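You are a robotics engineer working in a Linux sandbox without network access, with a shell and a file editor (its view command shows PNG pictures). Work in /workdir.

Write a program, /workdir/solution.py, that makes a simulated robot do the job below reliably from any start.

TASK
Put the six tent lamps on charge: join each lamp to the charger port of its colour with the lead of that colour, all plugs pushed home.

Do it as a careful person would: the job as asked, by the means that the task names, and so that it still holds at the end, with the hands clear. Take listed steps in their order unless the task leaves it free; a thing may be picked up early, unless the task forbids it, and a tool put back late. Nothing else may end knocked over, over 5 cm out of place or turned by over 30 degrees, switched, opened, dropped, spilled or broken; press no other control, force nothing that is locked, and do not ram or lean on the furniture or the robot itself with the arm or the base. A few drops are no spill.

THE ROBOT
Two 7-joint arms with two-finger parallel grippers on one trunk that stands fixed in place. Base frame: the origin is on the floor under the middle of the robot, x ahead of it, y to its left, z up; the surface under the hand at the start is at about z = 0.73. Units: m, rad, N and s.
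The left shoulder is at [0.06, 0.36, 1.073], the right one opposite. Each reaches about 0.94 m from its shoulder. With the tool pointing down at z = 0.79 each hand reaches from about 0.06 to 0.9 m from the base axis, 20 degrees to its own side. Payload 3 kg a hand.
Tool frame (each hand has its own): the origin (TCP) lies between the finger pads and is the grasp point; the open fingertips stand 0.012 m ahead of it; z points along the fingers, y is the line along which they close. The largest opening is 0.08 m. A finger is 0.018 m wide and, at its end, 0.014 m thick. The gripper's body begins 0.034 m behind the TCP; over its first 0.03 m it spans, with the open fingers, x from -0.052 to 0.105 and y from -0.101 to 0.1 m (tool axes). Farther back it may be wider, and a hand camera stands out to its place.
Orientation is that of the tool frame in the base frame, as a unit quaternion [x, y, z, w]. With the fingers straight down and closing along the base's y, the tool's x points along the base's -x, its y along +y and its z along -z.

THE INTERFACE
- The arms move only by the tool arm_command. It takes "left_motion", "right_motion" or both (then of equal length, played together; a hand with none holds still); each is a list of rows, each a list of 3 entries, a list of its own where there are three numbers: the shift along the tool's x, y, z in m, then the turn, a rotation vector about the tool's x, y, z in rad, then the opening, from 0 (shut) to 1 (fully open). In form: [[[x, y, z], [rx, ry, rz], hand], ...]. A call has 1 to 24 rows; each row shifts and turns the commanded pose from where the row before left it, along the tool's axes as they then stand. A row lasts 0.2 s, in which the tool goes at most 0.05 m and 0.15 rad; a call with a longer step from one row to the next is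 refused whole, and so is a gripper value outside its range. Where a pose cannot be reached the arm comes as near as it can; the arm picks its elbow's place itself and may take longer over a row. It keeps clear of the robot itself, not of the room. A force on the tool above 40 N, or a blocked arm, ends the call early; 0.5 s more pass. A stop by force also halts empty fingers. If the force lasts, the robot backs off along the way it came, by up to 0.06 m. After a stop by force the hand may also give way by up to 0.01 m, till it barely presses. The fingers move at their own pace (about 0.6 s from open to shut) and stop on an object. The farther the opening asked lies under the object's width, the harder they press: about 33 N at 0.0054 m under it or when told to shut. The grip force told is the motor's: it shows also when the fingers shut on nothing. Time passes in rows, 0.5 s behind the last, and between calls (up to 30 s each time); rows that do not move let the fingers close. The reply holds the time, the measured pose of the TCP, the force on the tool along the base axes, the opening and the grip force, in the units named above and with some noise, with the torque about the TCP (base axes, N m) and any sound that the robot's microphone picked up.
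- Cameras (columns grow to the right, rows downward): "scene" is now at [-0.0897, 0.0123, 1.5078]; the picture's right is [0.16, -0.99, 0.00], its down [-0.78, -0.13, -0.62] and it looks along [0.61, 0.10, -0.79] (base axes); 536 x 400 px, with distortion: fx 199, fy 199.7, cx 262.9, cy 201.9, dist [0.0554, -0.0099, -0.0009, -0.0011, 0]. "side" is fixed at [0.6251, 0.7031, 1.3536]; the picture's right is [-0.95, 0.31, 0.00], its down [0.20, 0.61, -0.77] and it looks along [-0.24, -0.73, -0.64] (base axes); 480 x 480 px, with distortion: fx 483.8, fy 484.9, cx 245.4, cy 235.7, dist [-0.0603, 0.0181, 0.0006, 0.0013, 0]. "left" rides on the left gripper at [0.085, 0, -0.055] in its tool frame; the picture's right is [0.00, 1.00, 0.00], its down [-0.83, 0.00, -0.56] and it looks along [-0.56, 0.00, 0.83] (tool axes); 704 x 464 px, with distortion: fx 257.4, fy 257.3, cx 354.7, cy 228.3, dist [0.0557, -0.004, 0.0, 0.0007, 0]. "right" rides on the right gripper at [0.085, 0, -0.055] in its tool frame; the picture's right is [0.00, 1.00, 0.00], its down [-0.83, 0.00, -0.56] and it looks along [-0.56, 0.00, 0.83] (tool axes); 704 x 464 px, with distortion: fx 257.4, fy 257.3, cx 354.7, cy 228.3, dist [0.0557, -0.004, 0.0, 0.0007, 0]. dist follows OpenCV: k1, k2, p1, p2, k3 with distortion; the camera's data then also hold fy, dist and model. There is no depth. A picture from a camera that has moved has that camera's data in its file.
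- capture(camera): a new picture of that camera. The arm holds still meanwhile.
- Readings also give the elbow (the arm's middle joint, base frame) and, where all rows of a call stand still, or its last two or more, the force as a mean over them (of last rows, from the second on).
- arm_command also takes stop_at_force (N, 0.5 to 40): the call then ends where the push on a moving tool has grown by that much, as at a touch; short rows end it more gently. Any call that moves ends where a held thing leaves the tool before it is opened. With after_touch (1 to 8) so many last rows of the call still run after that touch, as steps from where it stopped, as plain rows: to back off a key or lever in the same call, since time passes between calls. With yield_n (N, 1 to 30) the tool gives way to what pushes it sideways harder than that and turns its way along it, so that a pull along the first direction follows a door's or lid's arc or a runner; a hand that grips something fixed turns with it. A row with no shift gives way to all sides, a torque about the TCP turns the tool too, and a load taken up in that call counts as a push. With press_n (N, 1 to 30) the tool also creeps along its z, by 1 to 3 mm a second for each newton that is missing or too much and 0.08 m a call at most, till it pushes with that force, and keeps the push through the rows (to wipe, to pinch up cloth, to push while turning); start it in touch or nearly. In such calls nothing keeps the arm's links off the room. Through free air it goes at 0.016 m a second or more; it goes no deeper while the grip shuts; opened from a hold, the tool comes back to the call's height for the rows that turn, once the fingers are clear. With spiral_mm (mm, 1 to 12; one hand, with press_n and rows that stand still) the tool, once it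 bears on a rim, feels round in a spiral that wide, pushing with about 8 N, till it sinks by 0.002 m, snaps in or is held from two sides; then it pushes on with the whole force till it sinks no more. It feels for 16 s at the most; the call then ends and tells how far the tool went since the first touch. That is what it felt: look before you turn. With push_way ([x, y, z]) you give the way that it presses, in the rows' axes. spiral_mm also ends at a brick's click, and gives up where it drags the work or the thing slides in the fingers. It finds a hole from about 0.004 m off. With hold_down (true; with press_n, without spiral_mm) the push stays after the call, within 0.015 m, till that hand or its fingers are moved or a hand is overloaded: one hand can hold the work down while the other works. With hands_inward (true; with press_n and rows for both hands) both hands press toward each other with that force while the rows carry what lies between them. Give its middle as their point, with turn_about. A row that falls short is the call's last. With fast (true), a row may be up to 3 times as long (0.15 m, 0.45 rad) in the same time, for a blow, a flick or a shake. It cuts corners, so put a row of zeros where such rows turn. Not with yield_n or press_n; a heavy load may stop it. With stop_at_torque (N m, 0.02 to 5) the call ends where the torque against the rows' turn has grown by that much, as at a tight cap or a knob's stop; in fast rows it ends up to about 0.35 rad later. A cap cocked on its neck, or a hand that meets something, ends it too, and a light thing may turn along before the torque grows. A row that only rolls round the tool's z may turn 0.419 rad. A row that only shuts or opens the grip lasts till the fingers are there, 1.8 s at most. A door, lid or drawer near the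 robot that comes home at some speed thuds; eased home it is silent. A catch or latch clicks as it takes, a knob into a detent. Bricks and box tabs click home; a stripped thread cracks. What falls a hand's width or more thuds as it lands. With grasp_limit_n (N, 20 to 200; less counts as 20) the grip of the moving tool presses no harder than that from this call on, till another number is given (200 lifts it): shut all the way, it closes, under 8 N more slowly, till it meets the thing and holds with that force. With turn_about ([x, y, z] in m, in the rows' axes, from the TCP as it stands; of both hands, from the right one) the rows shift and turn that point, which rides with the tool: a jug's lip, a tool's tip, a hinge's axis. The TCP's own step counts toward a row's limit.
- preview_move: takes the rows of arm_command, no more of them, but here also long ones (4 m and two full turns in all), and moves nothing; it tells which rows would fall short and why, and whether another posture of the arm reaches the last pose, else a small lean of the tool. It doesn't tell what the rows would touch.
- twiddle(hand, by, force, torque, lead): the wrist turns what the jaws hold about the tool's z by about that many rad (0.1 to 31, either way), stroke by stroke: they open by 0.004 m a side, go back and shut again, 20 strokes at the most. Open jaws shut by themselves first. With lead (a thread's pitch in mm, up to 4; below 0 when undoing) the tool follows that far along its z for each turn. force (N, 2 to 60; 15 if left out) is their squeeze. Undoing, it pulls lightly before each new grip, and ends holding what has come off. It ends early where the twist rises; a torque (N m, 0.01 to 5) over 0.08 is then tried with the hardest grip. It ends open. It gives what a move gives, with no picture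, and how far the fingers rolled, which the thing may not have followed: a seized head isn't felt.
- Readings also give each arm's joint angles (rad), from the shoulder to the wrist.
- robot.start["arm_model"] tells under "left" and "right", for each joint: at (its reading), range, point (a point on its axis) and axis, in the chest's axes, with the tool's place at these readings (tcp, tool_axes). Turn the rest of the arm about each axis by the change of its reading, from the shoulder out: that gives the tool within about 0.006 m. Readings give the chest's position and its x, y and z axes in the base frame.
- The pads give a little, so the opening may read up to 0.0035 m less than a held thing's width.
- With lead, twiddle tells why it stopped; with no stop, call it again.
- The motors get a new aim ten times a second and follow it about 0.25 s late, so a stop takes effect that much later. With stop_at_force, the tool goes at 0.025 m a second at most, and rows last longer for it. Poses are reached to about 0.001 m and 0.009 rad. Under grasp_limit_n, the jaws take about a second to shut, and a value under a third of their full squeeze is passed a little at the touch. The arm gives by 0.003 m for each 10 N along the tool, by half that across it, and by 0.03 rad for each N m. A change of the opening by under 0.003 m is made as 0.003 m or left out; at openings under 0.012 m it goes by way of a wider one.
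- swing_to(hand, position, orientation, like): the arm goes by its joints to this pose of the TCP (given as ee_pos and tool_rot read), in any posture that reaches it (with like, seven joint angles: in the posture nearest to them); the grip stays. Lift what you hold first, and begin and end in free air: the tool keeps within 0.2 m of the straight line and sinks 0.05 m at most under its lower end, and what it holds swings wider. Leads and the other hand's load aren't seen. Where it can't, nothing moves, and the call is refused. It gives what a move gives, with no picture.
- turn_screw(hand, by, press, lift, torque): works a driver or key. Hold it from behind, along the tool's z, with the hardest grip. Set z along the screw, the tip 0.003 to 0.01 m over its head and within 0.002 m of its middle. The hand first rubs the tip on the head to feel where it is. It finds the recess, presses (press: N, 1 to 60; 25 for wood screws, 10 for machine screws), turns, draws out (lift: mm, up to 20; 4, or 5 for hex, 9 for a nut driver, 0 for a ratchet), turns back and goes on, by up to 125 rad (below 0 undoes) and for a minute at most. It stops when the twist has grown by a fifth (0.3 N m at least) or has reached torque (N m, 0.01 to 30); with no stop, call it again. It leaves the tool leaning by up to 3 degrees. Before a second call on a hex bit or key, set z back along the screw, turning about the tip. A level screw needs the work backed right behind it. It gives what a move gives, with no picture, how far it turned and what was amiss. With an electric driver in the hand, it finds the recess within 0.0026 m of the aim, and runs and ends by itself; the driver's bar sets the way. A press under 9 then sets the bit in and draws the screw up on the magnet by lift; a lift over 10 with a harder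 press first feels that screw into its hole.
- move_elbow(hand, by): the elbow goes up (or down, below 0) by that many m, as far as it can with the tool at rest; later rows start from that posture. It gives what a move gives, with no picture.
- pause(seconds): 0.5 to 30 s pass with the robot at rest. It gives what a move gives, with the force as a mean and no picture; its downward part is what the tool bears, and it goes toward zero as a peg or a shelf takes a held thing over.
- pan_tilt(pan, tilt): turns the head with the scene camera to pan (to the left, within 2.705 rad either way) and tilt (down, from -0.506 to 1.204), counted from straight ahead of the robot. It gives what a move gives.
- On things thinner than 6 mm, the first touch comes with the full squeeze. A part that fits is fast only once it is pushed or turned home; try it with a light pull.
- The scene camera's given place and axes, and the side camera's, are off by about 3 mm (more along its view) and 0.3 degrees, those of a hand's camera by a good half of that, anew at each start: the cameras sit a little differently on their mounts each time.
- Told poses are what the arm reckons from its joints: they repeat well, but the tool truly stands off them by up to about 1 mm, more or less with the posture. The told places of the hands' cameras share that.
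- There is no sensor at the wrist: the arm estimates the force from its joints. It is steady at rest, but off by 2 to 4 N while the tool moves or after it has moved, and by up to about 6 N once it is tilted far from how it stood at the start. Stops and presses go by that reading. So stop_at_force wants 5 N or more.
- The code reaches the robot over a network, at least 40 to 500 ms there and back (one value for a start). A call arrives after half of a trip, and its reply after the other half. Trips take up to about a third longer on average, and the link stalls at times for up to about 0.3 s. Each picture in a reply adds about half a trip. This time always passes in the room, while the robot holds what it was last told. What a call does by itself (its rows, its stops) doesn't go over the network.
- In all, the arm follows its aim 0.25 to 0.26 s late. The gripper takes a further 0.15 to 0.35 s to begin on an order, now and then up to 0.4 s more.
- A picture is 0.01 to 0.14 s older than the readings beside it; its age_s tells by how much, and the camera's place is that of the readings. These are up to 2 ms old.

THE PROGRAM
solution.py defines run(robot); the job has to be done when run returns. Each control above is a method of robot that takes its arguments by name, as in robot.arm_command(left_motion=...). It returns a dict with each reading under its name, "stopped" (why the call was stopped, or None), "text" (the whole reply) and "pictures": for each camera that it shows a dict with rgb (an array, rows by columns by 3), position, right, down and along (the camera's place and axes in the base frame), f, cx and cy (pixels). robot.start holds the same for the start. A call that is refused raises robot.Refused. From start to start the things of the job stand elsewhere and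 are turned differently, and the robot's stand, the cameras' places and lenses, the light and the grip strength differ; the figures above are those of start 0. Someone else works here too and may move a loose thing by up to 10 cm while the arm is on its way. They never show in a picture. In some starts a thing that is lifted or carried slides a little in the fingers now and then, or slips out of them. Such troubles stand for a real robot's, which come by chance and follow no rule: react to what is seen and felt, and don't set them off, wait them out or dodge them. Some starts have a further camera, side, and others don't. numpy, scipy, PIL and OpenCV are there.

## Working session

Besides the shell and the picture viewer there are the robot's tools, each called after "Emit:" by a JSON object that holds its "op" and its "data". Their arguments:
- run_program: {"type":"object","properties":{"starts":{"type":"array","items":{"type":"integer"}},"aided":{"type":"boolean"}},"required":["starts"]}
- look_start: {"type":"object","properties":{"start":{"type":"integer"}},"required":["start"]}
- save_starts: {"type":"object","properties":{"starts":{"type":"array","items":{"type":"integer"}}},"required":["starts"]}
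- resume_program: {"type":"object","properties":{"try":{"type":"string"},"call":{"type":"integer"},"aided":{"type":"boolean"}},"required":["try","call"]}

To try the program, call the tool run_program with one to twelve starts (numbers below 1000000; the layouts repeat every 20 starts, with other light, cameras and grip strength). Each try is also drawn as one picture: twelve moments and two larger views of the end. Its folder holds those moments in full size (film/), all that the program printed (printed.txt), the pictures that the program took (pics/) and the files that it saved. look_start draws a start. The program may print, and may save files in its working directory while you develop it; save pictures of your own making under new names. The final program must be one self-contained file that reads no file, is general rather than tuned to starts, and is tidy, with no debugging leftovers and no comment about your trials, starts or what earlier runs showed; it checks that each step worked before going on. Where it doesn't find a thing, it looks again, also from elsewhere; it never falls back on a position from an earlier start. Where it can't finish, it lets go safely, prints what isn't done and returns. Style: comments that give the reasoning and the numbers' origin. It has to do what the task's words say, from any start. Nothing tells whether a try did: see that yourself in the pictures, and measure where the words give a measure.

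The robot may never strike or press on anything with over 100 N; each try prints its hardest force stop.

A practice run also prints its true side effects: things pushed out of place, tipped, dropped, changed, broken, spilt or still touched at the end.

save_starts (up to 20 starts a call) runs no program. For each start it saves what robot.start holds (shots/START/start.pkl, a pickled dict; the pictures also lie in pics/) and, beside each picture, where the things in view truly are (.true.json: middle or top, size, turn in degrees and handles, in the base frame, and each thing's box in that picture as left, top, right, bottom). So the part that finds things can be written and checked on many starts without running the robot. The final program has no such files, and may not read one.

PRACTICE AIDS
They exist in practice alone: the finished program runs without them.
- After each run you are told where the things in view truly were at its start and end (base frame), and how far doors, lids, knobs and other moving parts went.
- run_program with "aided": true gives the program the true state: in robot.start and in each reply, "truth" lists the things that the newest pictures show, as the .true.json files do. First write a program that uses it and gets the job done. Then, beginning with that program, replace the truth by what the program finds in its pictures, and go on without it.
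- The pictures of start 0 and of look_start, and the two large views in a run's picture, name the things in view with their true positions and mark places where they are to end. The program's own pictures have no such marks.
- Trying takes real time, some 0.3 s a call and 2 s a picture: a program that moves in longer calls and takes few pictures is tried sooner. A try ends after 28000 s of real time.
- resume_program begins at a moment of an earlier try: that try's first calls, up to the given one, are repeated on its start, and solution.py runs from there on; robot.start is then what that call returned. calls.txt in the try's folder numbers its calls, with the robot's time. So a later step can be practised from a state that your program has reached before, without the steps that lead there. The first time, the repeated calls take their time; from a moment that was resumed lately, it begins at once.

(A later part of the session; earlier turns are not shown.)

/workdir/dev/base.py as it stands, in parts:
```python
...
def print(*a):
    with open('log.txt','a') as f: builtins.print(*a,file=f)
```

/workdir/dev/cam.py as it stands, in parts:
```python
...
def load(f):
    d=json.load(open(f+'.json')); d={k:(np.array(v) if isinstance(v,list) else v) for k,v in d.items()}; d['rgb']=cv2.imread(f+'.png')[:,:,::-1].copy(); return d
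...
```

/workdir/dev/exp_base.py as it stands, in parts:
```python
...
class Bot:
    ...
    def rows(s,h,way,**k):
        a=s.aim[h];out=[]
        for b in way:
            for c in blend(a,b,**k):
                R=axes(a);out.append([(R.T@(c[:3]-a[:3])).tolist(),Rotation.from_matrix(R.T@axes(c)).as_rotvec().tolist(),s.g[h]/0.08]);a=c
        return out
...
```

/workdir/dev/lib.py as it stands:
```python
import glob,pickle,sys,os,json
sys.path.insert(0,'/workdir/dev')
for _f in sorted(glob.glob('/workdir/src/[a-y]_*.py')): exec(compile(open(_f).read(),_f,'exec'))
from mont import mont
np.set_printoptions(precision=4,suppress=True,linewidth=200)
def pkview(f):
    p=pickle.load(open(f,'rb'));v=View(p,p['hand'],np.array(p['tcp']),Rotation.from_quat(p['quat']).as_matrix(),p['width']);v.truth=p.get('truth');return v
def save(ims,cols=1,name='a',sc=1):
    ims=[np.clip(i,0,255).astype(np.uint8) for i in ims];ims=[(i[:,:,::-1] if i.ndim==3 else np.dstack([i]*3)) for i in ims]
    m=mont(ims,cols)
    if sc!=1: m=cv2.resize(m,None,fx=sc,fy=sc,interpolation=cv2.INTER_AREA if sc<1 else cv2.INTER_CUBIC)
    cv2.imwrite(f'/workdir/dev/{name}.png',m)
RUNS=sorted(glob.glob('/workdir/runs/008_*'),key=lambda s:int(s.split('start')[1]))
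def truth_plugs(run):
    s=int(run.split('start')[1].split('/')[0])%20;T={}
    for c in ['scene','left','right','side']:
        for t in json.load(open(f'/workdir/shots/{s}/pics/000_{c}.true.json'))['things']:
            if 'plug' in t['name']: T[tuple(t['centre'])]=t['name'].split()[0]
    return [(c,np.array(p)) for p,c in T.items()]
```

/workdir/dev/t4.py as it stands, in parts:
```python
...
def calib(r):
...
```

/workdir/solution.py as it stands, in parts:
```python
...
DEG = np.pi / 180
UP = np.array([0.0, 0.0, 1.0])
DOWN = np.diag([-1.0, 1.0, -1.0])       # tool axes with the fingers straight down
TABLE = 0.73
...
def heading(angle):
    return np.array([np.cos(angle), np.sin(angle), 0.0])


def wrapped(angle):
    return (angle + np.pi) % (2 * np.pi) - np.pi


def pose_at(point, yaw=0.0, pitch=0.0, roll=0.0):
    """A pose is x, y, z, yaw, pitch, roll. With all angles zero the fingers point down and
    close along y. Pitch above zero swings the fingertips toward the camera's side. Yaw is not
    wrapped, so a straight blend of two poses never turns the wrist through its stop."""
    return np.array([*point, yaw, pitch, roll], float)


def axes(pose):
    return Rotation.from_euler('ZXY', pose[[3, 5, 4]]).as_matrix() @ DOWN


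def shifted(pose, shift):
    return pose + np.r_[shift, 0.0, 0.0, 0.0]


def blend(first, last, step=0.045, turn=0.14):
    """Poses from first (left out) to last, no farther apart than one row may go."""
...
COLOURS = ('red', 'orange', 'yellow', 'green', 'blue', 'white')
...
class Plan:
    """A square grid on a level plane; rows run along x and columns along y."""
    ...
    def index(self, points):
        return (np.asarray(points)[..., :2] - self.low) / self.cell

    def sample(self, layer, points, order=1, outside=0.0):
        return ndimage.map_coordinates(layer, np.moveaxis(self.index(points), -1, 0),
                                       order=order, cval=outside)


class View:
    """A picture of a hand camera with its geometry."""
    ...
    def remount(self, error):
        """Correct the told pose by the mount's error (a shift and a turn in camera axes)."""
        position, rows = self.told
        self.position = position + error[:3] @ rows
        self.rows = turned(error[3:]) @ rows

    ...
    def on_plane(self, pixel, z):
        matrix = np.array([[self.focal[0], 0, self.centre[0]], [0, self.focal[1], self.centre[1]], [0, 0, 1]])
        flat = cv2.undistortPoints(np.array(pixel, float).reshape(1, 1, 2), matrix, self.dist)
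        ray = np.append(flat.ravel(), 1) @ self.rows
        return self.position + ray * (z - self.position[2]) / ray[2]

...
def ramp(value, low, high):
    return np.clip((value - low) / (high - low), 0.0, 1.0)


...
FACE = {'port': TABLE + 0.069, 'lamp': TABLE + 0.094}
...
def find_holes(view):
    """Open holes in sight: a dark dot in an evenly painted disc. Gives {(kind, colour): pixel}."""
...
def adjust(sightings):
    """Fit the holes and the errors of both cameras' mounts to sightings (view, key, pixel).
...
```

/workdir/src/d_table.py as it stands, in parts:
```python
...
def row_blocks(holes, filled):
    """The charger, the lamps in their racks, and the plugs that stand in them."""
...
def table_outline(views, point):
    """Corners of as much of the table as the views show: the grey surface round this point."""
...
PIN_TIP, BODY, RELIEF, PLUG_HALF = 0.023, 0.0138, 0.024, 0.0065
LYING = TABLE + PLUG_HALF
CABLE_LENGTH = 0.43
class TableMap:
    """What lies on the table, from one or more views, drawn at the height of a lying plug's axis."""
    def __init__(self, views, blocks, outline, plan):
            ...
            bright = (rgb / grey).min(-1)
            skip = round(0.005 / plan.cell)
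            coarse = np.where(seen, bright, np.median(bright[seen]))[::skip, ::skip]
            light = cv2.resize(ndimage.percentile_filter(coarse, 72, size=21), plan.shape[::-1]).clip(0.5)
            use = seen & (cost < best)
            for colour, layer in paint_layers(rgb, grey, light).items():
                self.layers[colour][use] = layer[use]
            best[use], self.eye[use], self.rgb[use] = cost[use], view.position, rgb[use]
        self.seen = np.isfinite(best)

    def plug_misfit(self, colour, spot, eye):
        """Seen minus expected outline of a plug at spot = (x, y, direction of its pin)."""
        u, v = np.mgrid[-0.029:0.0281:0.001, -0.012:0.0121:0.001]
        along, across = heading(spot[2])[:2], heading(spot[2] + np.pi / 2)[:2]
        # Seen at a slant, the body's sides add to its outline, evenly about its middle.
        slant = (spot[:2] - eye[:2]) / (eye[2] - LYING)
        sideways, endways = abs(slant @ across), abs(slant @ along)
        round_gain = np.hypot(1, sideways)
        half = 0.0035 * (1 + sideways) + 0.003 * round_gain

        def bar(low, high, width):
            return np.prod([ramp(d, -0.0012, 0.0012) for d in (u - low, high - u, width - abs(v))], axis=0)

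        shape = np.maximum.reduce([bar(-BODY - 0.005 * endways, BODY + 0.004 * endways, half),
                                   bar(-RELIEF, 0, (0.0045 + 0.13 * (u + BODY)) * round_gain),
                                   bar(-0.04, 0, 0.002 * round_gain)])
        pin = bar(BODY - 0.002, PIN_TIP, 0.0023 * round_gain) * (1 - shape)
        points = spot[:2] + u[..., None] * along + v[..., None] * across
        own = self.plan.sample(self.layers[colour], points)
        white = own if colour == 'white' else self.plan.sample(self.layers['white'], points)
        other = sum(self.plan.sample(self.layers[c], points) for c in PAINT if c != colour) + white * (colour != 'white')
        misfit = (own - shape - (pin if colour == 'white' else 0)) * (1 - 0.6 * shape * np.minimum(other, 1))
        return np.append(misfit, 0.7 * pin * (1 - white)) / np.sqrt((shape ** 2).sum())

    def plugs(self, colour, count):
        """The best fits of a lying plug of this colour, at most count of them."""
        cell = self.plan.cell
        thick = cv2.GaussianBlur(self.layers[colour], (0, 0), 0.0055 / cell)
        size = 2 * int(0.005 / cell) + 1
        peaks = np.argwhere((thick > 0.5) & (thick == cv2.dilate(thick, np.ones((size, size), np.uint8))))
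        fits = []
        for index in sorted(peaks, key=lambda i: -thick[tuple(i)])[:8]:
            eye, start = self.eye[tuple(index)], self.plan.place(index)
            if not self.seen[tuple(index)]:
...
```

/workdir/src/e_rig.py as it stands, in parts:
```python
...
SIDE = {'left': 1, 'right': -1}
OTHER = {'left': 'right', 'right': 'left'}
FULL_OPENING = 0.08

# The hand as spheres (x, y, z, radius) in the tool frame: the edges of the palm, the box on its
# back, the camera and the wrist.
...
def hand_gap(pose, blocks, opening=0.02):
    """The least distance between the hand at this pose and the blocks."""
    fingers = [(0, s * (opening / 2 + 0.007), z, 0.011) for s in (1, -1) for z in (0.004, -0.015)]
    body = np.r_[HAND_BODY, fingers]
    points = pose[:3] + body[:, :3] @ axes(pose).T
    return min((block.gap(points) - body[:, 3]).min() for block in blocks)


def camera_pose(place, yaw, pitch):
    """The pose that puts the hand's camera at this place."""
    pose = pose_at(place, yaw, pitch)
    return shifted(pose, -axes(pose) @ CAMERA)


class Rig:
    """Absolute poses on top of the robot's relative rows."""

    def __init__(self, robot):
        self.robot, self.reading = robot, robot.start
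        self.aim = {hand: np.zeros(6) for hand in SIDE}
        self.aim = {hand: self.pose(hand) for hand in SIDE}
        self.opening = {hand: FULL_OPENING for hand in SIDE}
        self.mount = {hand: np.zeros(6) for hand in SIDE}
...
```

View /workdir/dev/a.png

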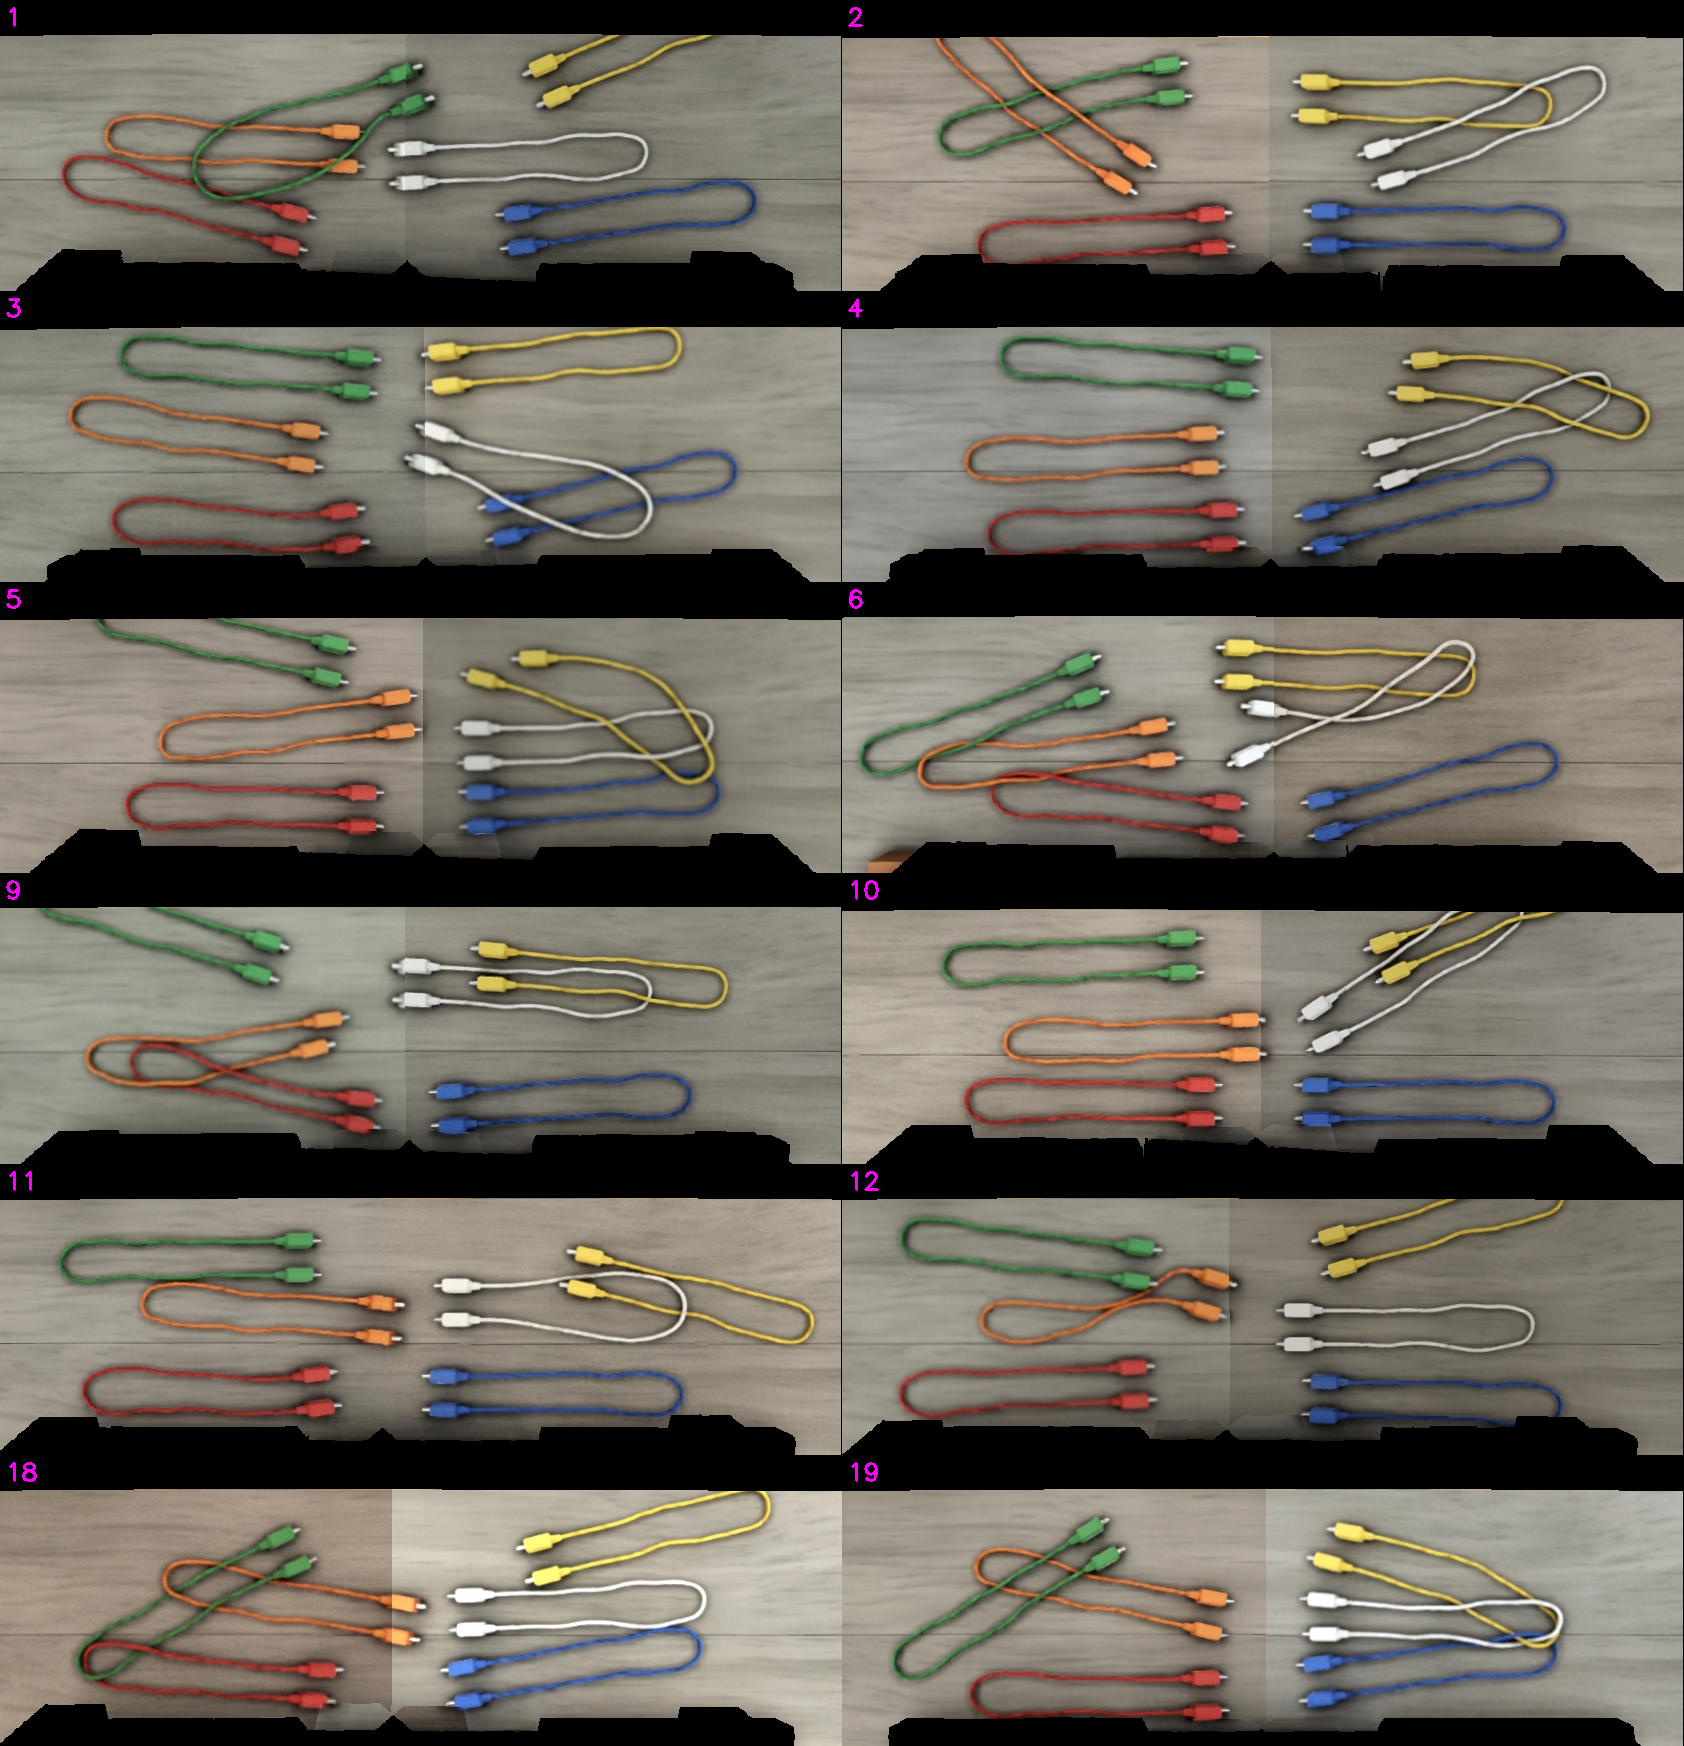

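```bash
cd /workdir && python3 - <<'E'
import re
s=open('src/e_rig.py').read()
a=s.index('class Rig:')
s=s[:a]+'''class Setback(Exception):
    """A step did not work; the job goes on from a new look at the table."""


class Rig:
    """Absolute poses on top of the robot's relative rows."""

    def __init__(self, robot):
        self.robot, self.reading = robot, robot.start
        self.aim = {hand: np.zeros(6) for hand in SIDE}
        self.aim = {hand: self.pose(hand) for hand in SIDE}
        self.opening = {hand: FULL_OPENING for hand in SIDE}
        self.mount = {hand: np.zeros(6) for hand in SIDE}
        self.shoulder = {hand: np.add(robot.start['chest position'], robot.start['arm_model'][hand]['point'][1])
                         for hand in SIDE}
        self.posture = {hand: robot.start[hand + '_joint angles'] for hand in SIDE}
        self.sounds = []

    def note(self, reply):
        self.reading = reply
        self.sounds += [line for line in reply['text'].splitlines() if line.startswith('heard')]

    def heard(self, sound, since):
        return any(sound in line for line in self.sounds[since:])

    def pose(self, hand):
        """The measured pose, with the yaw on the same turn as the aim's."""
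        yaw, roll, pitch = (Rotation.from_quat(self.reading[hand + '_tool_rot'])
                            * Rotation.from_matrix(DOWN)).as_euler('ZXY')
        return pose_at(self.reading[hand + '_ee_pos'], self.aim[hand][3] + wrapped(yaw - self.aim[hand][3]), pitch, roll)

    def width(self, hand):
        return self.reading[hand + '_grip_width']

    def stretch(self, hand, pose):
        """From shoulder to wrist, which is 0.207 m behind the TCP and 0.088 m to the side."""
        fingers = axes(pose)[:, 2]
        span = pose[:3] - 0.207 * fingers - self.shoulder[hand]
        return np.hypot(span @ fingers, np.linalg.norm(np.cross(span, fingers)) - 0.088)

    def drawn_in(self, hand, pose):
        """A pose in free air, moved toward the shoulder as far as is needed to reach it."""
        inward = (self.shoulder[hand] - pose[:3]) * [1, 1, 0]
        for _ in range(60):
            if self.stretch(hand, pose) < REACH - 0.02:
                break
            pose = shifted(pose, 0.005 * inward / np.linalg.norm(inward))
        return pose

    def row(self, hand, first, last):
        frame = axes(first)
        return [((last - first)[:3] @ frame).tolist(),
                Rotation.from_matrix(frame.T @ axes(last)).as_rotvec().tolist(),
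                float(self.opening[hand] / FULL_OPENING)]

    def steps(self, hand, way, step=0.045):
        poses = [self.aim[hand]]
        for pose in way:
            poses += blend(poses[-1], pose, step)
        return poses

    def play(self, tracks, **options):
        """Run lists of poses, one row apart. False if something stopped a hand on its way."""
        length = max(map(len, tracks.values()))
        tracks = {hand: poses + poses[-1:] * (length - len(poses)) for hand, poses in tracks.items()}
        for at in range(0, length - 1, 24):
            parts = {hand: poses[at:at + 25] for hand, poses in tracks.items()}
            self.note(self.robot.arm_command(
                **{hand + '_motion': [self.row(hand, a, b) for a, b in zip(poses, poses[1:])]
                   for hand, poses in parts.items()}, **options))
            self.aim.update({hand: poses[-1] for hand, poses in parts.items()})
            # Rows count from the commanded pose, which the robot resets where it is held up.
            short = [hand for hand in parts if self.reading['stopped'] or f'{hand} hand out of reach' in self.reading['text']]
            self.aim.update({hand: self.pose(hand) for hand in short})
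            if short:
                return False
        return True

    def move(self, hand, *way, step=0.045, **options):
        return self.play({hand: self.steps(hand, way, step)}, **options)

    def move_both(self, ways):
        return self.play({hand: self.steps(hand, way) for hand, way in ways.items()})

    def glide(self, hand, pose):
        """Move with a smooth start and stop. A hanging lead swings with a period of 1.4 s; a
        raised-cosine speed over three periods leaves about 1 % of the way as swing."""
        first = self.aim[hand]
        time = np.linspace(0, 1, 1 + max(20, 2 * len(blend(first, pose))))
        return self.play({hand: [first + share * (pose - first) for share in time - np.sin(2 * np.pi * time) / (2 * np.pi)]})

    def grip(self, hand, opening):
        self.opening[hand] = opening
        self.play({hand: [self.aim[hand]] * 2})
        return self.width(hand)

    def swing_out_elbow(self, hand):
        """With the elbow upright, tilting the fingers forward bends the wrist back to its stop.
        With the elbow off to one side, the wrist rolls over instead and keeps 0.4 rad in hand."""
        line = self.aim[hand][:3] - self.shoulder[hand]
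        aside = np.cross(line, self.reading[hand + '_elbow'] - self.shoulder[hand])[2] / np.hypot(*line[:2])
        if abs(aside) < 0.18:
            self.note(self.robot.move_elbow(hand=hand, by=-0.09))

    def settle(self, hand, pose):
        """Go to a pose high in free air, in the upright posture that the arm had at the start."""
        try:
            self.note(self.robot.swing_to(hand=hand, position=pose[:3].tolist(), like=self.posture[hand],
                                          orientation=Rotation.from_matrix(axes(pose)).as_quat().tolist()))
        except self.robot.Refused:
            return self.move(hand, pose)
        self.aim[hand] = pose
        if self.reading['stopped']:
            self.aim[hand] = self.pose(hand)
        return not self.reading['stopped']

    def look(self, hand):
        pose = self.pose(hand)
        view = View(self.robot.capture(camera=hand)['pictures'][hand], hand, pose[:3], axes(pose), self.width(hand))
        view.remount(self.mount[hand])
        return view
'''
s=s.replace("FULL_OPENING = 0.08\n","FULL_OPENING = 0.08\nREACH = 0.70            # shoulder to wrist; upper arm and forearm add up to 0.72 m\n")
open('src/e_rig.py','w').write(s)

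s=open('src/d_table.py').read()
s=s.replace("        self.seen = np.isfinite(best)\n","""        self.seen = np.isfinite(best)
        self.inland = ndimage.distance_transform_edt(inside) * plan.cell

    def leads(self, without=None):
        return np.minimum(sum(layer for colour, layer in self.layers.items() if colour != without), 1)

    def share(self, layer, point, yaw, along, across):
        \"\"\"How much of two mirrored strips beside a point is covered in this layer.\"\"\"
        u, v = np.meshgrid(np.linspace(*along, 15), np.outer((1, -1), np.linspace(*across, 12)))
        return self.plan.sample(layer, point + u[..., None] * heading(yaw) + v[..., None] * heading(yaw + np.pi / 2)).mean()

    def breaks(self, colour):
        \"\"\"How often other leads pass over this one: each cuts its picture in two.\"\"\"
        own = self.layers[colour] > 0.3
        others = ndimage.binary_dilation(self.leads(without=colour) > 0.3, iterations=2)
        parts, _ = ndimage.label(own, np.ones((3, 3)))
        own &= np.bincount(parts.ravel())[parts] > 25
        alone = ndimage.binary_dilation(own, iterations=4) & ~others | own | ~self.seen
        return len(np.unique(ndimage.label(alone, np.ones((3, 3)))[0][own])) - 1

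    def cable_points(self, colour):
        \"\"\"Points along the middle of this lead's cable, each with the cable's direction.\"\"\"
        layer, cell = self.layers[colour], self.plan.cell
        thin = (cv2.GaussianBlur(layer, (0, 0), 0.0015 / cell) > 0.45) & (cv2.GaussianBlur(layer, (0, 0), 0.0055 / cell) < 0.45)
        cells = self.plan.place(np.argwhere(thin & (self.inland > 0.02)))
        found = []
        for place in cells:
            if all(np.linalg.norm(place - point[:2]) > 0.005 for point, _ in found):
                near = cells[np.linalg.norm(cells - place, axis=1) < 0.009]
                if len(near) * cell ** 2 > 0.000035:      # 12 mm of cable at the least
                    spread, ways = np.linalg.eigh(np.cov(near.T))
                    if spread[1] > 4 * spread[0]:
                        found.append((np.append(near.mean(0), TABLE), np.arctan2(ways[1, 1], ways[0, 1])))
        return found
""")
open('src/d_table.py','w').write(s)
E
cat > src/f_grasps.py <<'E'


# ------------------------------------------------------------------------------ ways to take hold

# A lying plug is taken with the fingers leaning 45 degrees over its cable. Leaning 45 degrees the
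# other way then stands it upright, so no regrasp is needed. Both leans just keep the palm and the
# camera off the table.
LEAN = 45 * DEG
PLUG_OPENING, CABLE_OPENING = 0.02, 0.026
PLUG_WIDTH = (0.0105, 0.0145)       # as the jaws read it; a cable caught with it adds 3 mm
CABLE_WIDTH = (0.0008, 0.0055)
CLEARANCE = 0.006


def wrist_yaw(hand, yaw):
    """The turn of this yaw that the wrist can do: 200 degrees inward, 160 outward."""
    return SIDE[hand] * (wrapped(SIDE[hand] * yaw + 20 * DEG) - 20 * DEG)


def plug_grasp(hand, point, yaw):
    """The pads sit 4 mm behind the body's middle, their lowest edge 1 mm over the table."""
    return pose_at([*(point - 0.004 * heading(yaw))[:2], TABLE + 0.016], wrist_yaw(hand, yaw + np.pi), LEAN)


def cable_grasp(hand, point, yaw, pitch):
    """The fingertips' lowest edge, 12 mm ahead of the TCP, comes down beside the cable."""
    pose = pose_at(point + 0.001 * UP, wrist_yaw(hand, yaw), pitch)
    return shifted(pose, -axes(pose) @ [-0.009 * np.sign(pitch), 0, 0.012])


def backed_off(pose, distance):
    """Back along the fingers, and a little higher."""
    return shifted(pose, distance * (0.3 * UP - 0.8 * axes(pose)[:, 2]))


def upright(tip, place):
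    """The pose that holds a plug upright with its tip (in the tool frame) at this place."""
    pose = pose_at(place, 0, -LEAN)
    return shifted(pose, -axes(pose) @ tip)


def room(pose, blocks):
    """The hand's least distance from the blocks at a grasp and on its way there."""
    return min(hand_gap(backed_off(pose, distance), blocks) for distance in (0, 0.03, 0.06))
E
cat > src/g_job.py <<'E'


# ------------------------------------------------------------------------------------ the job

HOLES = [(kind, colour) for colour in COLOURS for kind in FACE]
PIN = PIN_TIP - BODY
HANG = np.array([0.045, 0.0, -0.435])       # the lower plug's tip, from a level hand that holds the upper one
ROUNDS = 45


class Job:
    def __init__(self, robot):
        self.rig = Rig(robot)
        self.holes, self.filled, self.failures = {}, {}, []
        self.holding = None

    # ---- looking

    def find_row(self):
        """Find the twelve holes and the table, and calibrate the hand cameras on the holes."""
        rig, views, sightings = self.rig, [], []

        def look_from(middle, apart, height, yaw, pitch):
            rig.move_both({hand: [rig.drawn_in(hand, camera_pose([middle[0], middle[1] + side * apart, height], side * yaw, pitch))]
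                           for hand, side in SIDE.items()})
            for hand in SIDE:
                views.append(rig.look(hand))
                sightings.extend((views[-1], key, pixel) for key, pixel in find_holes(views[-1]).items())
            if sightings:
                self.holes, rig.mount = adjust(sightings)
            return [point for (kind, _), point in self.holes.items() if kind == 'port']

        rig.opening = {hand: PLUG_OPENING for hand in SIDE}
        for middle in ((0.6, 0.0), (0.45, 0.1), (0.72, -0.1), (0.72, 0.15), (0.45, -0.15)):
            ports = look_from(middle, 0.2, 1.13, 0, 18 * DEG)
            if len(ports) >= 4:
                break
        else:
            raise Setback('the charger was not found')
        middle = np.mean(ports, axis=0)[:2]
        look_from(middle - [0.01, 0], 0.17, 1.04, 70 * DEG, 30 * DEG)
        for shift in ((-0.06, 0), (-0.11, 0.06), (-0.02, -0.06), (-0.11, -0.06), (-0.02, 0.06)):
            ports = look_from(middle + shift, 0.2, 1.05, 0, 32 * DEG)
            if len(self.holes) == len(HOLES):
                break
        self.middle = np.mean(ports, axis=0)
        self.outline = table_outline(views, self.middle)
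        return views[-2:]

    def blocks(self):
        return row_blocks(self.holes, self.filled)

    def look_down(self, shift=(-0.06, 0.0), apart=0.2):
        """Both hands look straight down from 0.32 m, one on each half of the table."""
        rig = self.rig
        poses = {hand: rig.drawn_in(hand, camera_pose([*(self.middle[:2] + shift + [0, side * apart]), 1.05], 0, 32 * DEG))
                 for hand, side in SIDE.items()}
        rig.move_both({hand: [pose] for hand, pose in poses.items()})
        return [rig.look(hand) for hand in SIDE]

    def table_map(self, views):
        return TableMap(views, self.blocks(), self.outline, Plan(self.middle - [0.34, 0.6, 0], self.middle + [0.3, 0.6, 0]))

    def review_holes(self, views):
        """A hole that shows open has no plug in it, and an open lamp may have been shifted."""
        for view in views:
            for key, pixel in find_holes(view).items():
                point = view.on_plane(pixel, FACE[key[0]])
                off = np.linalg.norm(point - self.holes[key]) if key in self.holes else np.inf
                log('hole', key, view.hand, ((point - self.holes[key]) * 1000).round(1), key in self.filled) if off > 0.002 or key in self.filled else 0

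    # ---- choosing

    def strain(self, hand, pose):
        """A cost for poses near the end of the arm's reach or of the wrist's turn."""
        stretch = self.rig.stretch(hand, pose)
        if stretch > REACH:
            return np.inf
        return ramp(stretch, 0.55, REACH) + 1.5 * ramp(SIDE[hand] * pose[3], 100 * DEG, 140 * DEG)

    def history(self, hand, point):
        """A cost for trying again what has failed at this place."""
        return sum((3 if hand == who else 1.5) for who, where in self.failures if np.linalg.norm((where - point)[:2]) < 0.015)

    def hole_strain(self, hand, key):
        return self.strain(hand, upright(np.array([0.0125, 0, 0.0255]), self.holes[key]))

    def plug_options(self, table, plugs, key):
        for plug, hand in itertools.product(plugs, SIDE):
            grasp = plug_grasp(hand, plug.point, plug.yaw)
            if room(grasp, self.blocks()) > CLEARANCE:
                beside = table.share(table.leads(), plug.point, plug.yaw, (-0.012, 0.008), (0.0115, 0.025))
                across = table.share(table.leads(without=plug.colour), plug.point, plug.yaw, (-RELIEF, BODY - 0.002), (0, 0.006))
                cost = (self.strain(hand, grasp) + self.hole_strain(hand, key) + self.history(hand, plug.point)
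                        + 6 * beside + 10 * across + 2 * (1 - plug.quality))
                yield cost, self.connect, (hand, plug, key, table)

    def cable_options(self, table, plugs, colour):
        leads, blocks = table.leads(), self.blocks()
        for point, yaw in table.cable_points(colour):
            # The shorter end is at least as long as the way to the nearest plug.
            shorter = min((np.linalg.norm(point - plug.point) - RELIEF for plug in plugs), default=0.02)
            beside = table.share(leads, point, yaw, (-0.009, 0.009), (0.007, 0.028))
            for hand, turn, pitch in itertools.product(SIDE, (0, np.pi), (-12 * DEG, 12 * DEG)):
                grasp = cable_grasp(hand, point, yaw + turn, pitch)
                gap = hand_gap(grasp, blocks, CABLE_OPENING)
                if shorter > 0.01 and gap > CLEARANCE:
                    cost = (2.5 + self.strain(hand, grasp) + self.history(hand, point) + 8 * beside
                            + 0.2 * abs(grasp[3]) + ramp(-gap, -0.02, 0) + 0.5 * ramp(-shorter, -0.2, 0))
                    yield cost, self.move_lead, (hand, colour, point, grasp, CABLE_LENGTH - shorter, table)

    def next_step(self, table):
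        """The cheapest step. A lead that is in its port is finished first, as it lies on top."""
        open_colours = [colour for colour in COLOURS if any((kind, colour) not in self.filled for kind in FACE)
                        and all((kind, colour) in self.holes for kind in FACE)]
        begun = [colour for colour in open_colours if any((kind, colour) in self.filled for kind in FACE)]
        options = []
        for colour in begun or open_colours:
            plugs = table.plugs(colour, 1 if begun else 2)
            key = ('lamp' if ('port', colour) in self.filled else 'port', colour)
            buried = 0 if begun else min(table.breaks(colour), 3)
            found = list(self.plug_options(table, plugs, key))
            log(' ', colour, 'buried', buried, [(p.point[:2].round(3), round(p.yaw / DEG), round(p.quality, 2)) for p in plugs], [(o[2][0][0], round(o[0], 2)) for o in found])
            if begun:
                if key[0] == 'lamp':
                    found += [(4.5 + self.hole_strain(hand, ('port', colour)) + self.history(hand, self.holes['port', colour]),
                               self.lay_again, (hand, colour, table)) for hand in SIDE]
            elif min((cost for cost, _, _ in found), default=np.inf) > 2.5:
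                found += self.cable_options(table, plugs, colour)
            options += [(cost + buried, step, details) for cost, step, details in found if np.isfinite(cost)]
        return min(options, key=lambda option: option[0], default=None)

    def free_spot(self, table, colour, hand, key):
        """A place to lay a plug, and the way it is to point, from which it can go into this hole."""
        port, blocks = self.holes['port', colour], self.blocks()
        crowd = cv2.GaussianBlur(table.leads(without=colour), (0, 0), 0.018 / table.plan.cell)
        spots = []
        for ahead, aside, side in itertools.product((0.17, 0.19, 0.21, 0.23), (0.04, 0.07, 0.1, 0.13, 0.16), (1, -1)):
            point = np.array([port[0] - ahead, port[1] + side * aside, LYING])
            yaw = side * 110 * DEG
            taker = min(self.strain(other, plug_grasp(other, point, yaw)) + self.hole_strain(other, key) for other in SIDE)
            gap = min(room(plug_grasp(hand, point, side * turn * DEG), blocks) for turn in (100, 130, 160))
            inland, busy = (table.plan.sample(layer, point[None])[0] for layer in (table.inland, crowd))
            cost = (taker + min(self.strain(hand, pose_at(point - HANG + 0.03 * UP)), 3) + 12 * busy + self.history(hand, point)
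                    + 3 * ramp(-gap, -0.035, 0.02) + 3 * ramp(-inland, -0.09, -0.02) + ramp(np.hypot(ahead, aside), 0.23, 0.33))
            spots.append((cost, point, yaw))
        return min(spots, key=lambda spot: spot[0])[1:]

    # ---- moving

    def must(self, done, what):
        if not done:
            raise Setback(what)

    def approach(self, hand, pose, opening):
        """Come down to a pose from above the standing cables, while the other hand makes room."""
        rig, other = self.rig, OTHER[hand]
        rig.opening[hand] = opening
        above = rig.drawn_in(hand, shifted(pose, (TABLE + 0.22 - pose[2]) * UP))
        self.must(rig.move_both({other: [pose_at([0.4, 0.55 * SIDE[other], 1.1], 0, 20 * DEG)], hand: [above, pose]}),
                  'the hand could not get there')

    def close_on(self, hand, grasp, widths):
        """Feel the last 12 mm down, close, and check by the width what the jaws have."""
        rig = self.rig
        self.must(rig.move(hand, backed_off(grasp, 0.013)), 'the hand could not get down')
        rig.move(hand, grasp, step=0.004, stop_at_force=8)
        self.must(np.linalg.norm((rig.pose(hand) - grasp)[:3]) < 0.005, 'something is under the fingers')
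        self.must(widths[0] < rig.grip(hand, 0) < widths[1], 'the jaws closed on the wrong width')

    def carry(self, hand, *way, smooth=False, step=0.045):
        rig = self.rig
        way = [rig.drawn_in(hand, pose) for pose in way]
        done = rig.glide(hand, *way) if smooth else rig.move(hand, *way, step=step)
        self.must(rig.width(hand) > self.holding[0], 'the lead slipped out')
        self.must(done, 'the hand was held up')

    def pick_plug(self, hand, plug):
        """Take a lying plug after a second look from close by. Gives its tip in the tool frame."""
        rig = self.rig
        self.approach(hand, backed_off(plug_grasp(hand, plug.point, plug.yaw), 0.065), PLUG_OPENING)
        close = TableMap([rig.look(hand)], self.blocks(), self.outline, Plan(plug.point - 0.06, plug.point + 0.06, 0.0005))
        same = [other for other in close.plugs(plug.colour, 2)
                if np.linalg.norm(other.point - plug.point) < 0.01 and abs(wrapped(other.yaw - plug.yaw)) < 25 * DEG]
        self.must(same, 'the plug is not where it was')
        plug = same[0]
        grasp = plug_grasp(hand, plug.point, plug.yaw)
        grasp[3] = rig.aim[hand][3] + wrapped(grasp[3] - rig.aim[hand][3])
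        self.close_on(hand, grasp, PLUG_WIDTH)
        self.holding = PLUG_WIDTH
        pose = rig.pose(hand)
        return (plug.point + PIN_TIP * heading(plug.yaw) - pose[:3]) @ axes(pose) * [1, 0, 1]

    def lay_lower_plug(self, hand, colour, table):
        """Lift the held plug till the whole lead hangs free, and lay the other one on a clear spot."""
        rig = self.rig
        spot, yaw = self.free_spot(table, colour, hand, ('lamp', colour))
        log('spot', spot, yaw / DEG)
        touch = pose_at(spot * [1, 1, 0] + TABLE * UP - HANG)
        start = rig.aim[hand]
        self.carry(hand, shifted(start, 0.1 * UP))
        # Straight up, so as not to rake the other leads, but not over the table's edge.
        self.carry(hand, pose_at([max(start[0], touch[0] - 0.06), start[1], touch[2] + 0.04]), smooth=True)
        snap('hang')
        self.carry(hand, shifted(touch, 0.04 * UP), smooth=True)
        snap('over')
        self.carry(hand, shifted(touch, -0.01 * UP), step=0.004)
        snap('touch')
        self.carry(hand, shifted(touch, -0.09 * heading(yaw) - 0.13 * UP), step=0.02)
        snap('laid')
        rig.swing_out_elbow(hand)

    def lead_round_back(self, hand, colour, tip):
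        """Take the second plug over the row, so that the slack falls behind it, clear of the open holes."""
        rig = self.rig
        port, lamp, start = self.holes['port', colour], self.holes['lamp', colour], rig.aim[hand]
        self.carry(hand, shifted(start, 0.1 * UP),
                   pose_at([port[0] - 0.12, (start[1] + port[1]) / 2, TABLE + 0.34]))
        rig.swing_out_elbow(hand)
        rig.look(hand)
        between = 0.6 * port + 0.4 * lamp
        self.carry(hand, upright(tip, between + 0.29 * UP), upright(tip, between + [0.11, 0, 0.24]),
                   upright(tip, lamp + [0.1, 0, 0.11]), step=0.03)
        snap('behind')
        self.carry(hand, upright(tip, lamp + 0.09 * UP), step=0.03)

    def press_home(self, hand, key, tip):
        """Stand the held plug in its hole and push till it snaps."""
        rig = self.rig
        self.carry(hand, upright(tip, self.holes[key] + 0.055 * UP), step=0.03)
        view = rig.look(hand)
        seen = find_holes(view)
        log('hover', key, ((view.on_plane(seen[key], FACE[key[0]]) - self.holes[key]) * 1000).round(1) if key in seen else 'NOT SEEN')
        hole = self.holes[key]
        self.carry(hand, upright(tip, hole + 0.012 * UP), step=0.02)
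        rig.move(hand, upright(tip, hole + 0.002 * UP), step=0.004, stop_at_force=8)
        since = len(rig.sounds)
        for force in (24, 30):
            rig.play({hand: [rig.aim[hand]] * 3}, press_n=force, spiral_mm=5, push_way=(-UP @ axes(rig.aim[hand])).tolist())
            pose = rig.aim[hand] = rig.pose(hand)
            depth = (hole - pose[:3] - axes(pose) @ tip)[2]
            log('home', key, ((pose[:3] + axes(pose) @ tip - hole) * 1000).round(1), 'tip', (tip * 1000).round(1), rig.heard('snap', since))
            if rig.heard('snap', since) and depth > PIN - 0.004:
                break
        else:
            rig.move(hand, shifted(pose, 0.06 * UP), step=0.01)
            raise Setback('the plug did not snap home')
        self.filled[key] = tip
        self.holding = None
        rig.grip(hand, 0.024)
        rig.move(hand, shifted(pose, [-0.05, 0, 0.02]))
        snap('in')

    def put_down(self, hand, colour, table):
        rig = self.rig
        spot, yaw = self.free_spot(table, colour, hand, ('lamp' if ('port', colour) in self.filled else 'port', colour))
        pose = shifted(plug_grasp(hand, spot, yaw), 0.003 * UP)
        rig.move(hand, shifted(rig.aim[hand], max(0, TABLE + 0.23 - rig.aim[hand][2]) * UP),
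                 shifted(pose, 0.2 * UP), shifted(pose, 0.015 * UP))
        rig.move(hand, pose, step=0.004, stop_at_force=8)

    # ---- steps

    def connect(self, hand, plug, key, table):
        self.at = plug.point
        tip = self.pick_plug(hand, plug)
        if key[0] == 'port':
            self.lay_lower_plug(hand, plug.colour, table)
            self.carry(hand, upright(tip, self.holes[key] + [-0.03, 0, 0.075]), step=0.03)
        else:
            self.lead_round_back(hand, plug.colour, tip)
        self.press_home(hand, key, tip)

    def lay_again(self, hand, colour, table):
        """The free plug is out of reach: pull the other one out of its port and lay the lead anew."""
        rig, key = self.rig, ('port', colour)
        self.at, tip = self.holes[key], self.filled[key]
        grasp = upright(tip, self.holes[key] - PIN * UP)
        self.approach(hand, pose_at(grasp[:3] + [-0.12, 0, 0.2]), 0.024)
        rig.swing_out_elbow(hand)
        self.must(rig.move(hand, shifted(grasp, [-0.05, 0, 0.03])), 'the hand could not get there')
        self.close_on(hand, grasp, PLUG_WIDTH)
        self.holding = PLUG_WIDTH
        del self.filled[key]
        self.carry(hand, shifted(grasp, 0.02 * UP), step=0.005)
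        self.lay_lower_plug(hand, colour, table)
        self.carry(hand, upright(tip, self.holes[key] + [-0.03, 0, 0.075]), step=0.03)
        self.press_home(hand, key, tip)

    def move_lead(self, hand, colour, point, grasp, length, table):
        """No plug can be taken where it lies: lift the lead by its cable and lay it out in the open."""
        rig = self.rig
        self.at = point
        spot, yaw = self.free_spot(table, colour, hand, ('port', colour))
        self.approach(hand, shifted(grasp, 0.07 * UP), CABLE_OPENING)
        close = TableMap([rig.look(hand)], self.blocks(), self.outline, Plan(point - 0.04, point + 0.04, 0.0005))
        shift = min((other - point for other, _ in close.cable_points(colour)), key=np.linalg.norm, default=UP)
        self.must(np.linalg.norm(shift) < 0.008, 'the cable is not where it was')
        self.close_on(hand, shifted(grasp, shift), CABLE_WIDTH)
        self.holding = CABLE_WIDTH
        height = length + 0.05
        self.carry(hand, shifted(rig.aim[hand], 0.12 * UP))
        self.carry(hand, pose_at([spot[0], point[1], TABLE + height + 0.04], grasp[3]), smooth=True)
        self.carry(hand, pose_at([*spot[:2], TABLE + height + 0.04], grasp[3]), smooth=True)
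        snap('over')
        self.carry(hand, pose_at([*spot[:2], TABLE + height - 0.02], grasp[3]), step=0.008)
        end = spot - 0.7 * length * heading(np.sign(yaw) * 90 * DEG)
        self.carry(hand, pose_at([*end[:2], TABLE + 0.03], grasp[3]), step=0.025)
        snap('laid')
        self.holding = None

    def withdraw(self, hand, colour, table):
        """End a step, however it went: nothing in the jaws, the arm up and in its first posture."""
        rig = self.rig
        if self.holding == PLUG_WIDTH and rig.width(hand) > PLUG_WIDTH[0]:
            self.put_down(hand, colour, table)
        self.holding = None
        if rig.opening[hand] == 0:
            rig.grip(hand, CABLE_OPENING)
        rig.move(hand, rig.drawn_in(hand, shifted(rig.aim[hand], max(0.0, TABLE + 0.28 - rig.aim[hand][2]) * UP)))
        rig.opening[hand] = PLUG_OPENING
        rig.settle(hand, pose_at([self.middle[0] - 0.12, self.middle[1] + 0.22 * SIDE[hand], TABLE + 0.3], 0, 15 * DEG))

    def run(self):
        views = self.find_row()
        for _ in range(ROUNDS):
            self.review_holes(views)
            table = self.table_map(views)
            option = self.next_step(table)
            if option is None:
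                break
            cost, step, details = option
            hand, colour = details[0], getattr(details[1], 'colour', details[1])
            log('STEP', step.__name__, hand, colour, round(cost, 2), 'call', _calls[0])
            try:
                step(*details)
            except Setback as setback:
                log('SETBACK', setback)
                print(f'{colour} lead: {setback}')
                self.failures.append((hand, self.at))
            self.withdraw(hand, colour, table)
            views = self.look_down()
        print('not done:', [key for key in HOLES if key not in self.filled])


def run(robot):
    Job(robot).run()
E
cat > dev/debug.py <<'E'


# ==== development logging (not part of the final program)
import builtins, pickle, time as _time
np.set_printoptions(precision=4, suppress=True, linewidth=200)
_T0 = _time.time()
def log(*a):
    with open('log.txt', 'a') as f: builtins.print(*a, file=f)
def deg(p): return f'[{p[0]:.4f} {p[1]:.4f} {p[2]:.4f} | {p[3]/DEG:.0f} {p[4]/DEG:.0f} {p[5]/DEG:.0f}]'
_play = Rig.play
_calls = [0]; _robot = []; _job = []
SNAPS = False
def _extra(r): return [l[:330] for l in r['text'].split('\n') if not l.startswith(('time', 'left_', 'right_', 'chest', 'head', 'left joints', 'right joints', 'stops'))]
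class Spy:
    def __init__(s, r): s._r = r; s.start = r.start; s.Refused = r.Refused; _robot.append(s)
    def __getattr__(s, n):
        def f(**k):
            _calls[0] += 1
            try: r = getattr(s._r, n)(**k)
            except s.Refused as e:
                log('   REFUSED', n, e); raise
            if n in ('swing_to', 'move_elbow'):
                h = k['hand']; log(f"   #{_calls[0]} t={r['time']:.0f} {n} {h} el{np.round(r[h+'_elbow'],2)} q{np.round(r[h+'_joint angles'],1)}", _extra(r) or '')
            return r
        return f
def snap(name):
    if SNAPS and 'side' in _robot[0].start['pictures']:
        _robot[0].capture(camera='side'); log('   snap', name, _calls[0])
def _logged(self, tracks, **o):
    ok = _play(self, tracks, **o); r = self.reading
    for h in tracks:
        log(f"   #{_calls[0]} t={r['time']:.0f}/{_time.time()-_T0:.0f} {h[0]} {deg(self.pose(h))} e{((self.pose(h)-tracks[h][-1])[:3]*1000).round(1)} F{r[h+'_ft_force']} w{self.width(h)} q{np.round(r[h+'_joint angles'],1)}", {k: v for k, v in o.items() if k != 'push_way'} or '', _extra(r) or '')
    return ok
Rig.play = _logged
_look = Rig.look
def _looked(self, hand):
    v = _look(self, hand); v.number = _calls[0]; log('   look', hand, _calls[0])
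    pickle.dump(dict(v.__dict__, rgb=v.rgb.astype(np.uint8), clear=None, mount=self.mount[hand]), open(f'v{_calls[0]:04d}.pkl', 'wb'))
    return v
Rig.look = _looked
_next = Job.next_step
def _nexted(self, table):
    pickle.dump({k: v for k, v in self.__dict__.items() if k != 'rig'} | dict(mount=self.rig.mount, posture=self.rig.posture), open(f's{_calls[0]:04d}.pkl', 'wb'))
    return _next(self, table)
Job.next_step = _nexted
_run = run
def run(robot): _run(Spy(robot))
E
cat src/[a-y]_*.py dev/debug.py > solution.py; echo "SNAPS = True" >> solution.py
cd dev && cat > t7.py <<'E'
from t4 import *
def log(*a): print(*a)
class R: 
    start=pickle.load(open('/workdir/shots/0/start.pkl','rb'))
import builtins
for r in RUNS[int(sys.argv[1]):int(sys.argv[2])]:
    V,holes=calib(r);J=Job(R);J.holes=holes;J.middle=np.mean([p for k,p in holes.items() if k[0]=='port'],0)
    J.outline=table_outline([V[k] for k in ('p1l','p1r','p2l','p2r')],J.middle)
    t=time.time();M=J.table_map([V['p2l'],V['p2r']]);t1=time.time();print(r[-7:])
    o=J.next_step(M);t2=time.time();col=getattr(o[2][1],'colour',o[2][1]);print(round(o[0],2),o[1].__name__,o[2][0],col,J.free_spot(M,col,o[2][0],('lamp',col)),J.middle,f'{t1-t:.1f} {t2-t1:.1f} {time.time()-t2:.1f}')
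    for c in ('red','blue'):
        o=min(J.cable_options(M,M.plugs(c,2),c),key=lambda o:o[0],default=None)
        print('   pinch',c,o and (round(o[0],2),o[2][0],o[2][2]-J.middle,o[2][3][3:]/DEG,round(o[2][4],2)))
E
python3 t7.py 0 4 | sed 's/np.float64//g; s/array//g'
```

```text
_start1Traceback (most recent call last):
  File "/workdir/dev/t7.py", line 10, in <module>
    o=J.next_step(M);t2=time.time();col=getattr(o[2][1],'colour',o[2][1]);print(round(o[0],2),o[1].__name__,o[2][0],col,J.free_spot(M,col,o[2][0],('lamp',col)),J.middle,f'{t1-t:.1f} {t2-t1:.1f} {time.time()-t2:.1f}')
  File "/workdir/src/g_job.py", line 123, in next_step
    log(' ', colour, 'buried', buried, [(p.point[:2].round(3), round(p.yaw / DEG), round(p.quality, 2)) for p in plugs], [(o[2][0][0], round(o[0], 2)) for o in found])
    ^^^
NameError: name 'log' is not defined
```

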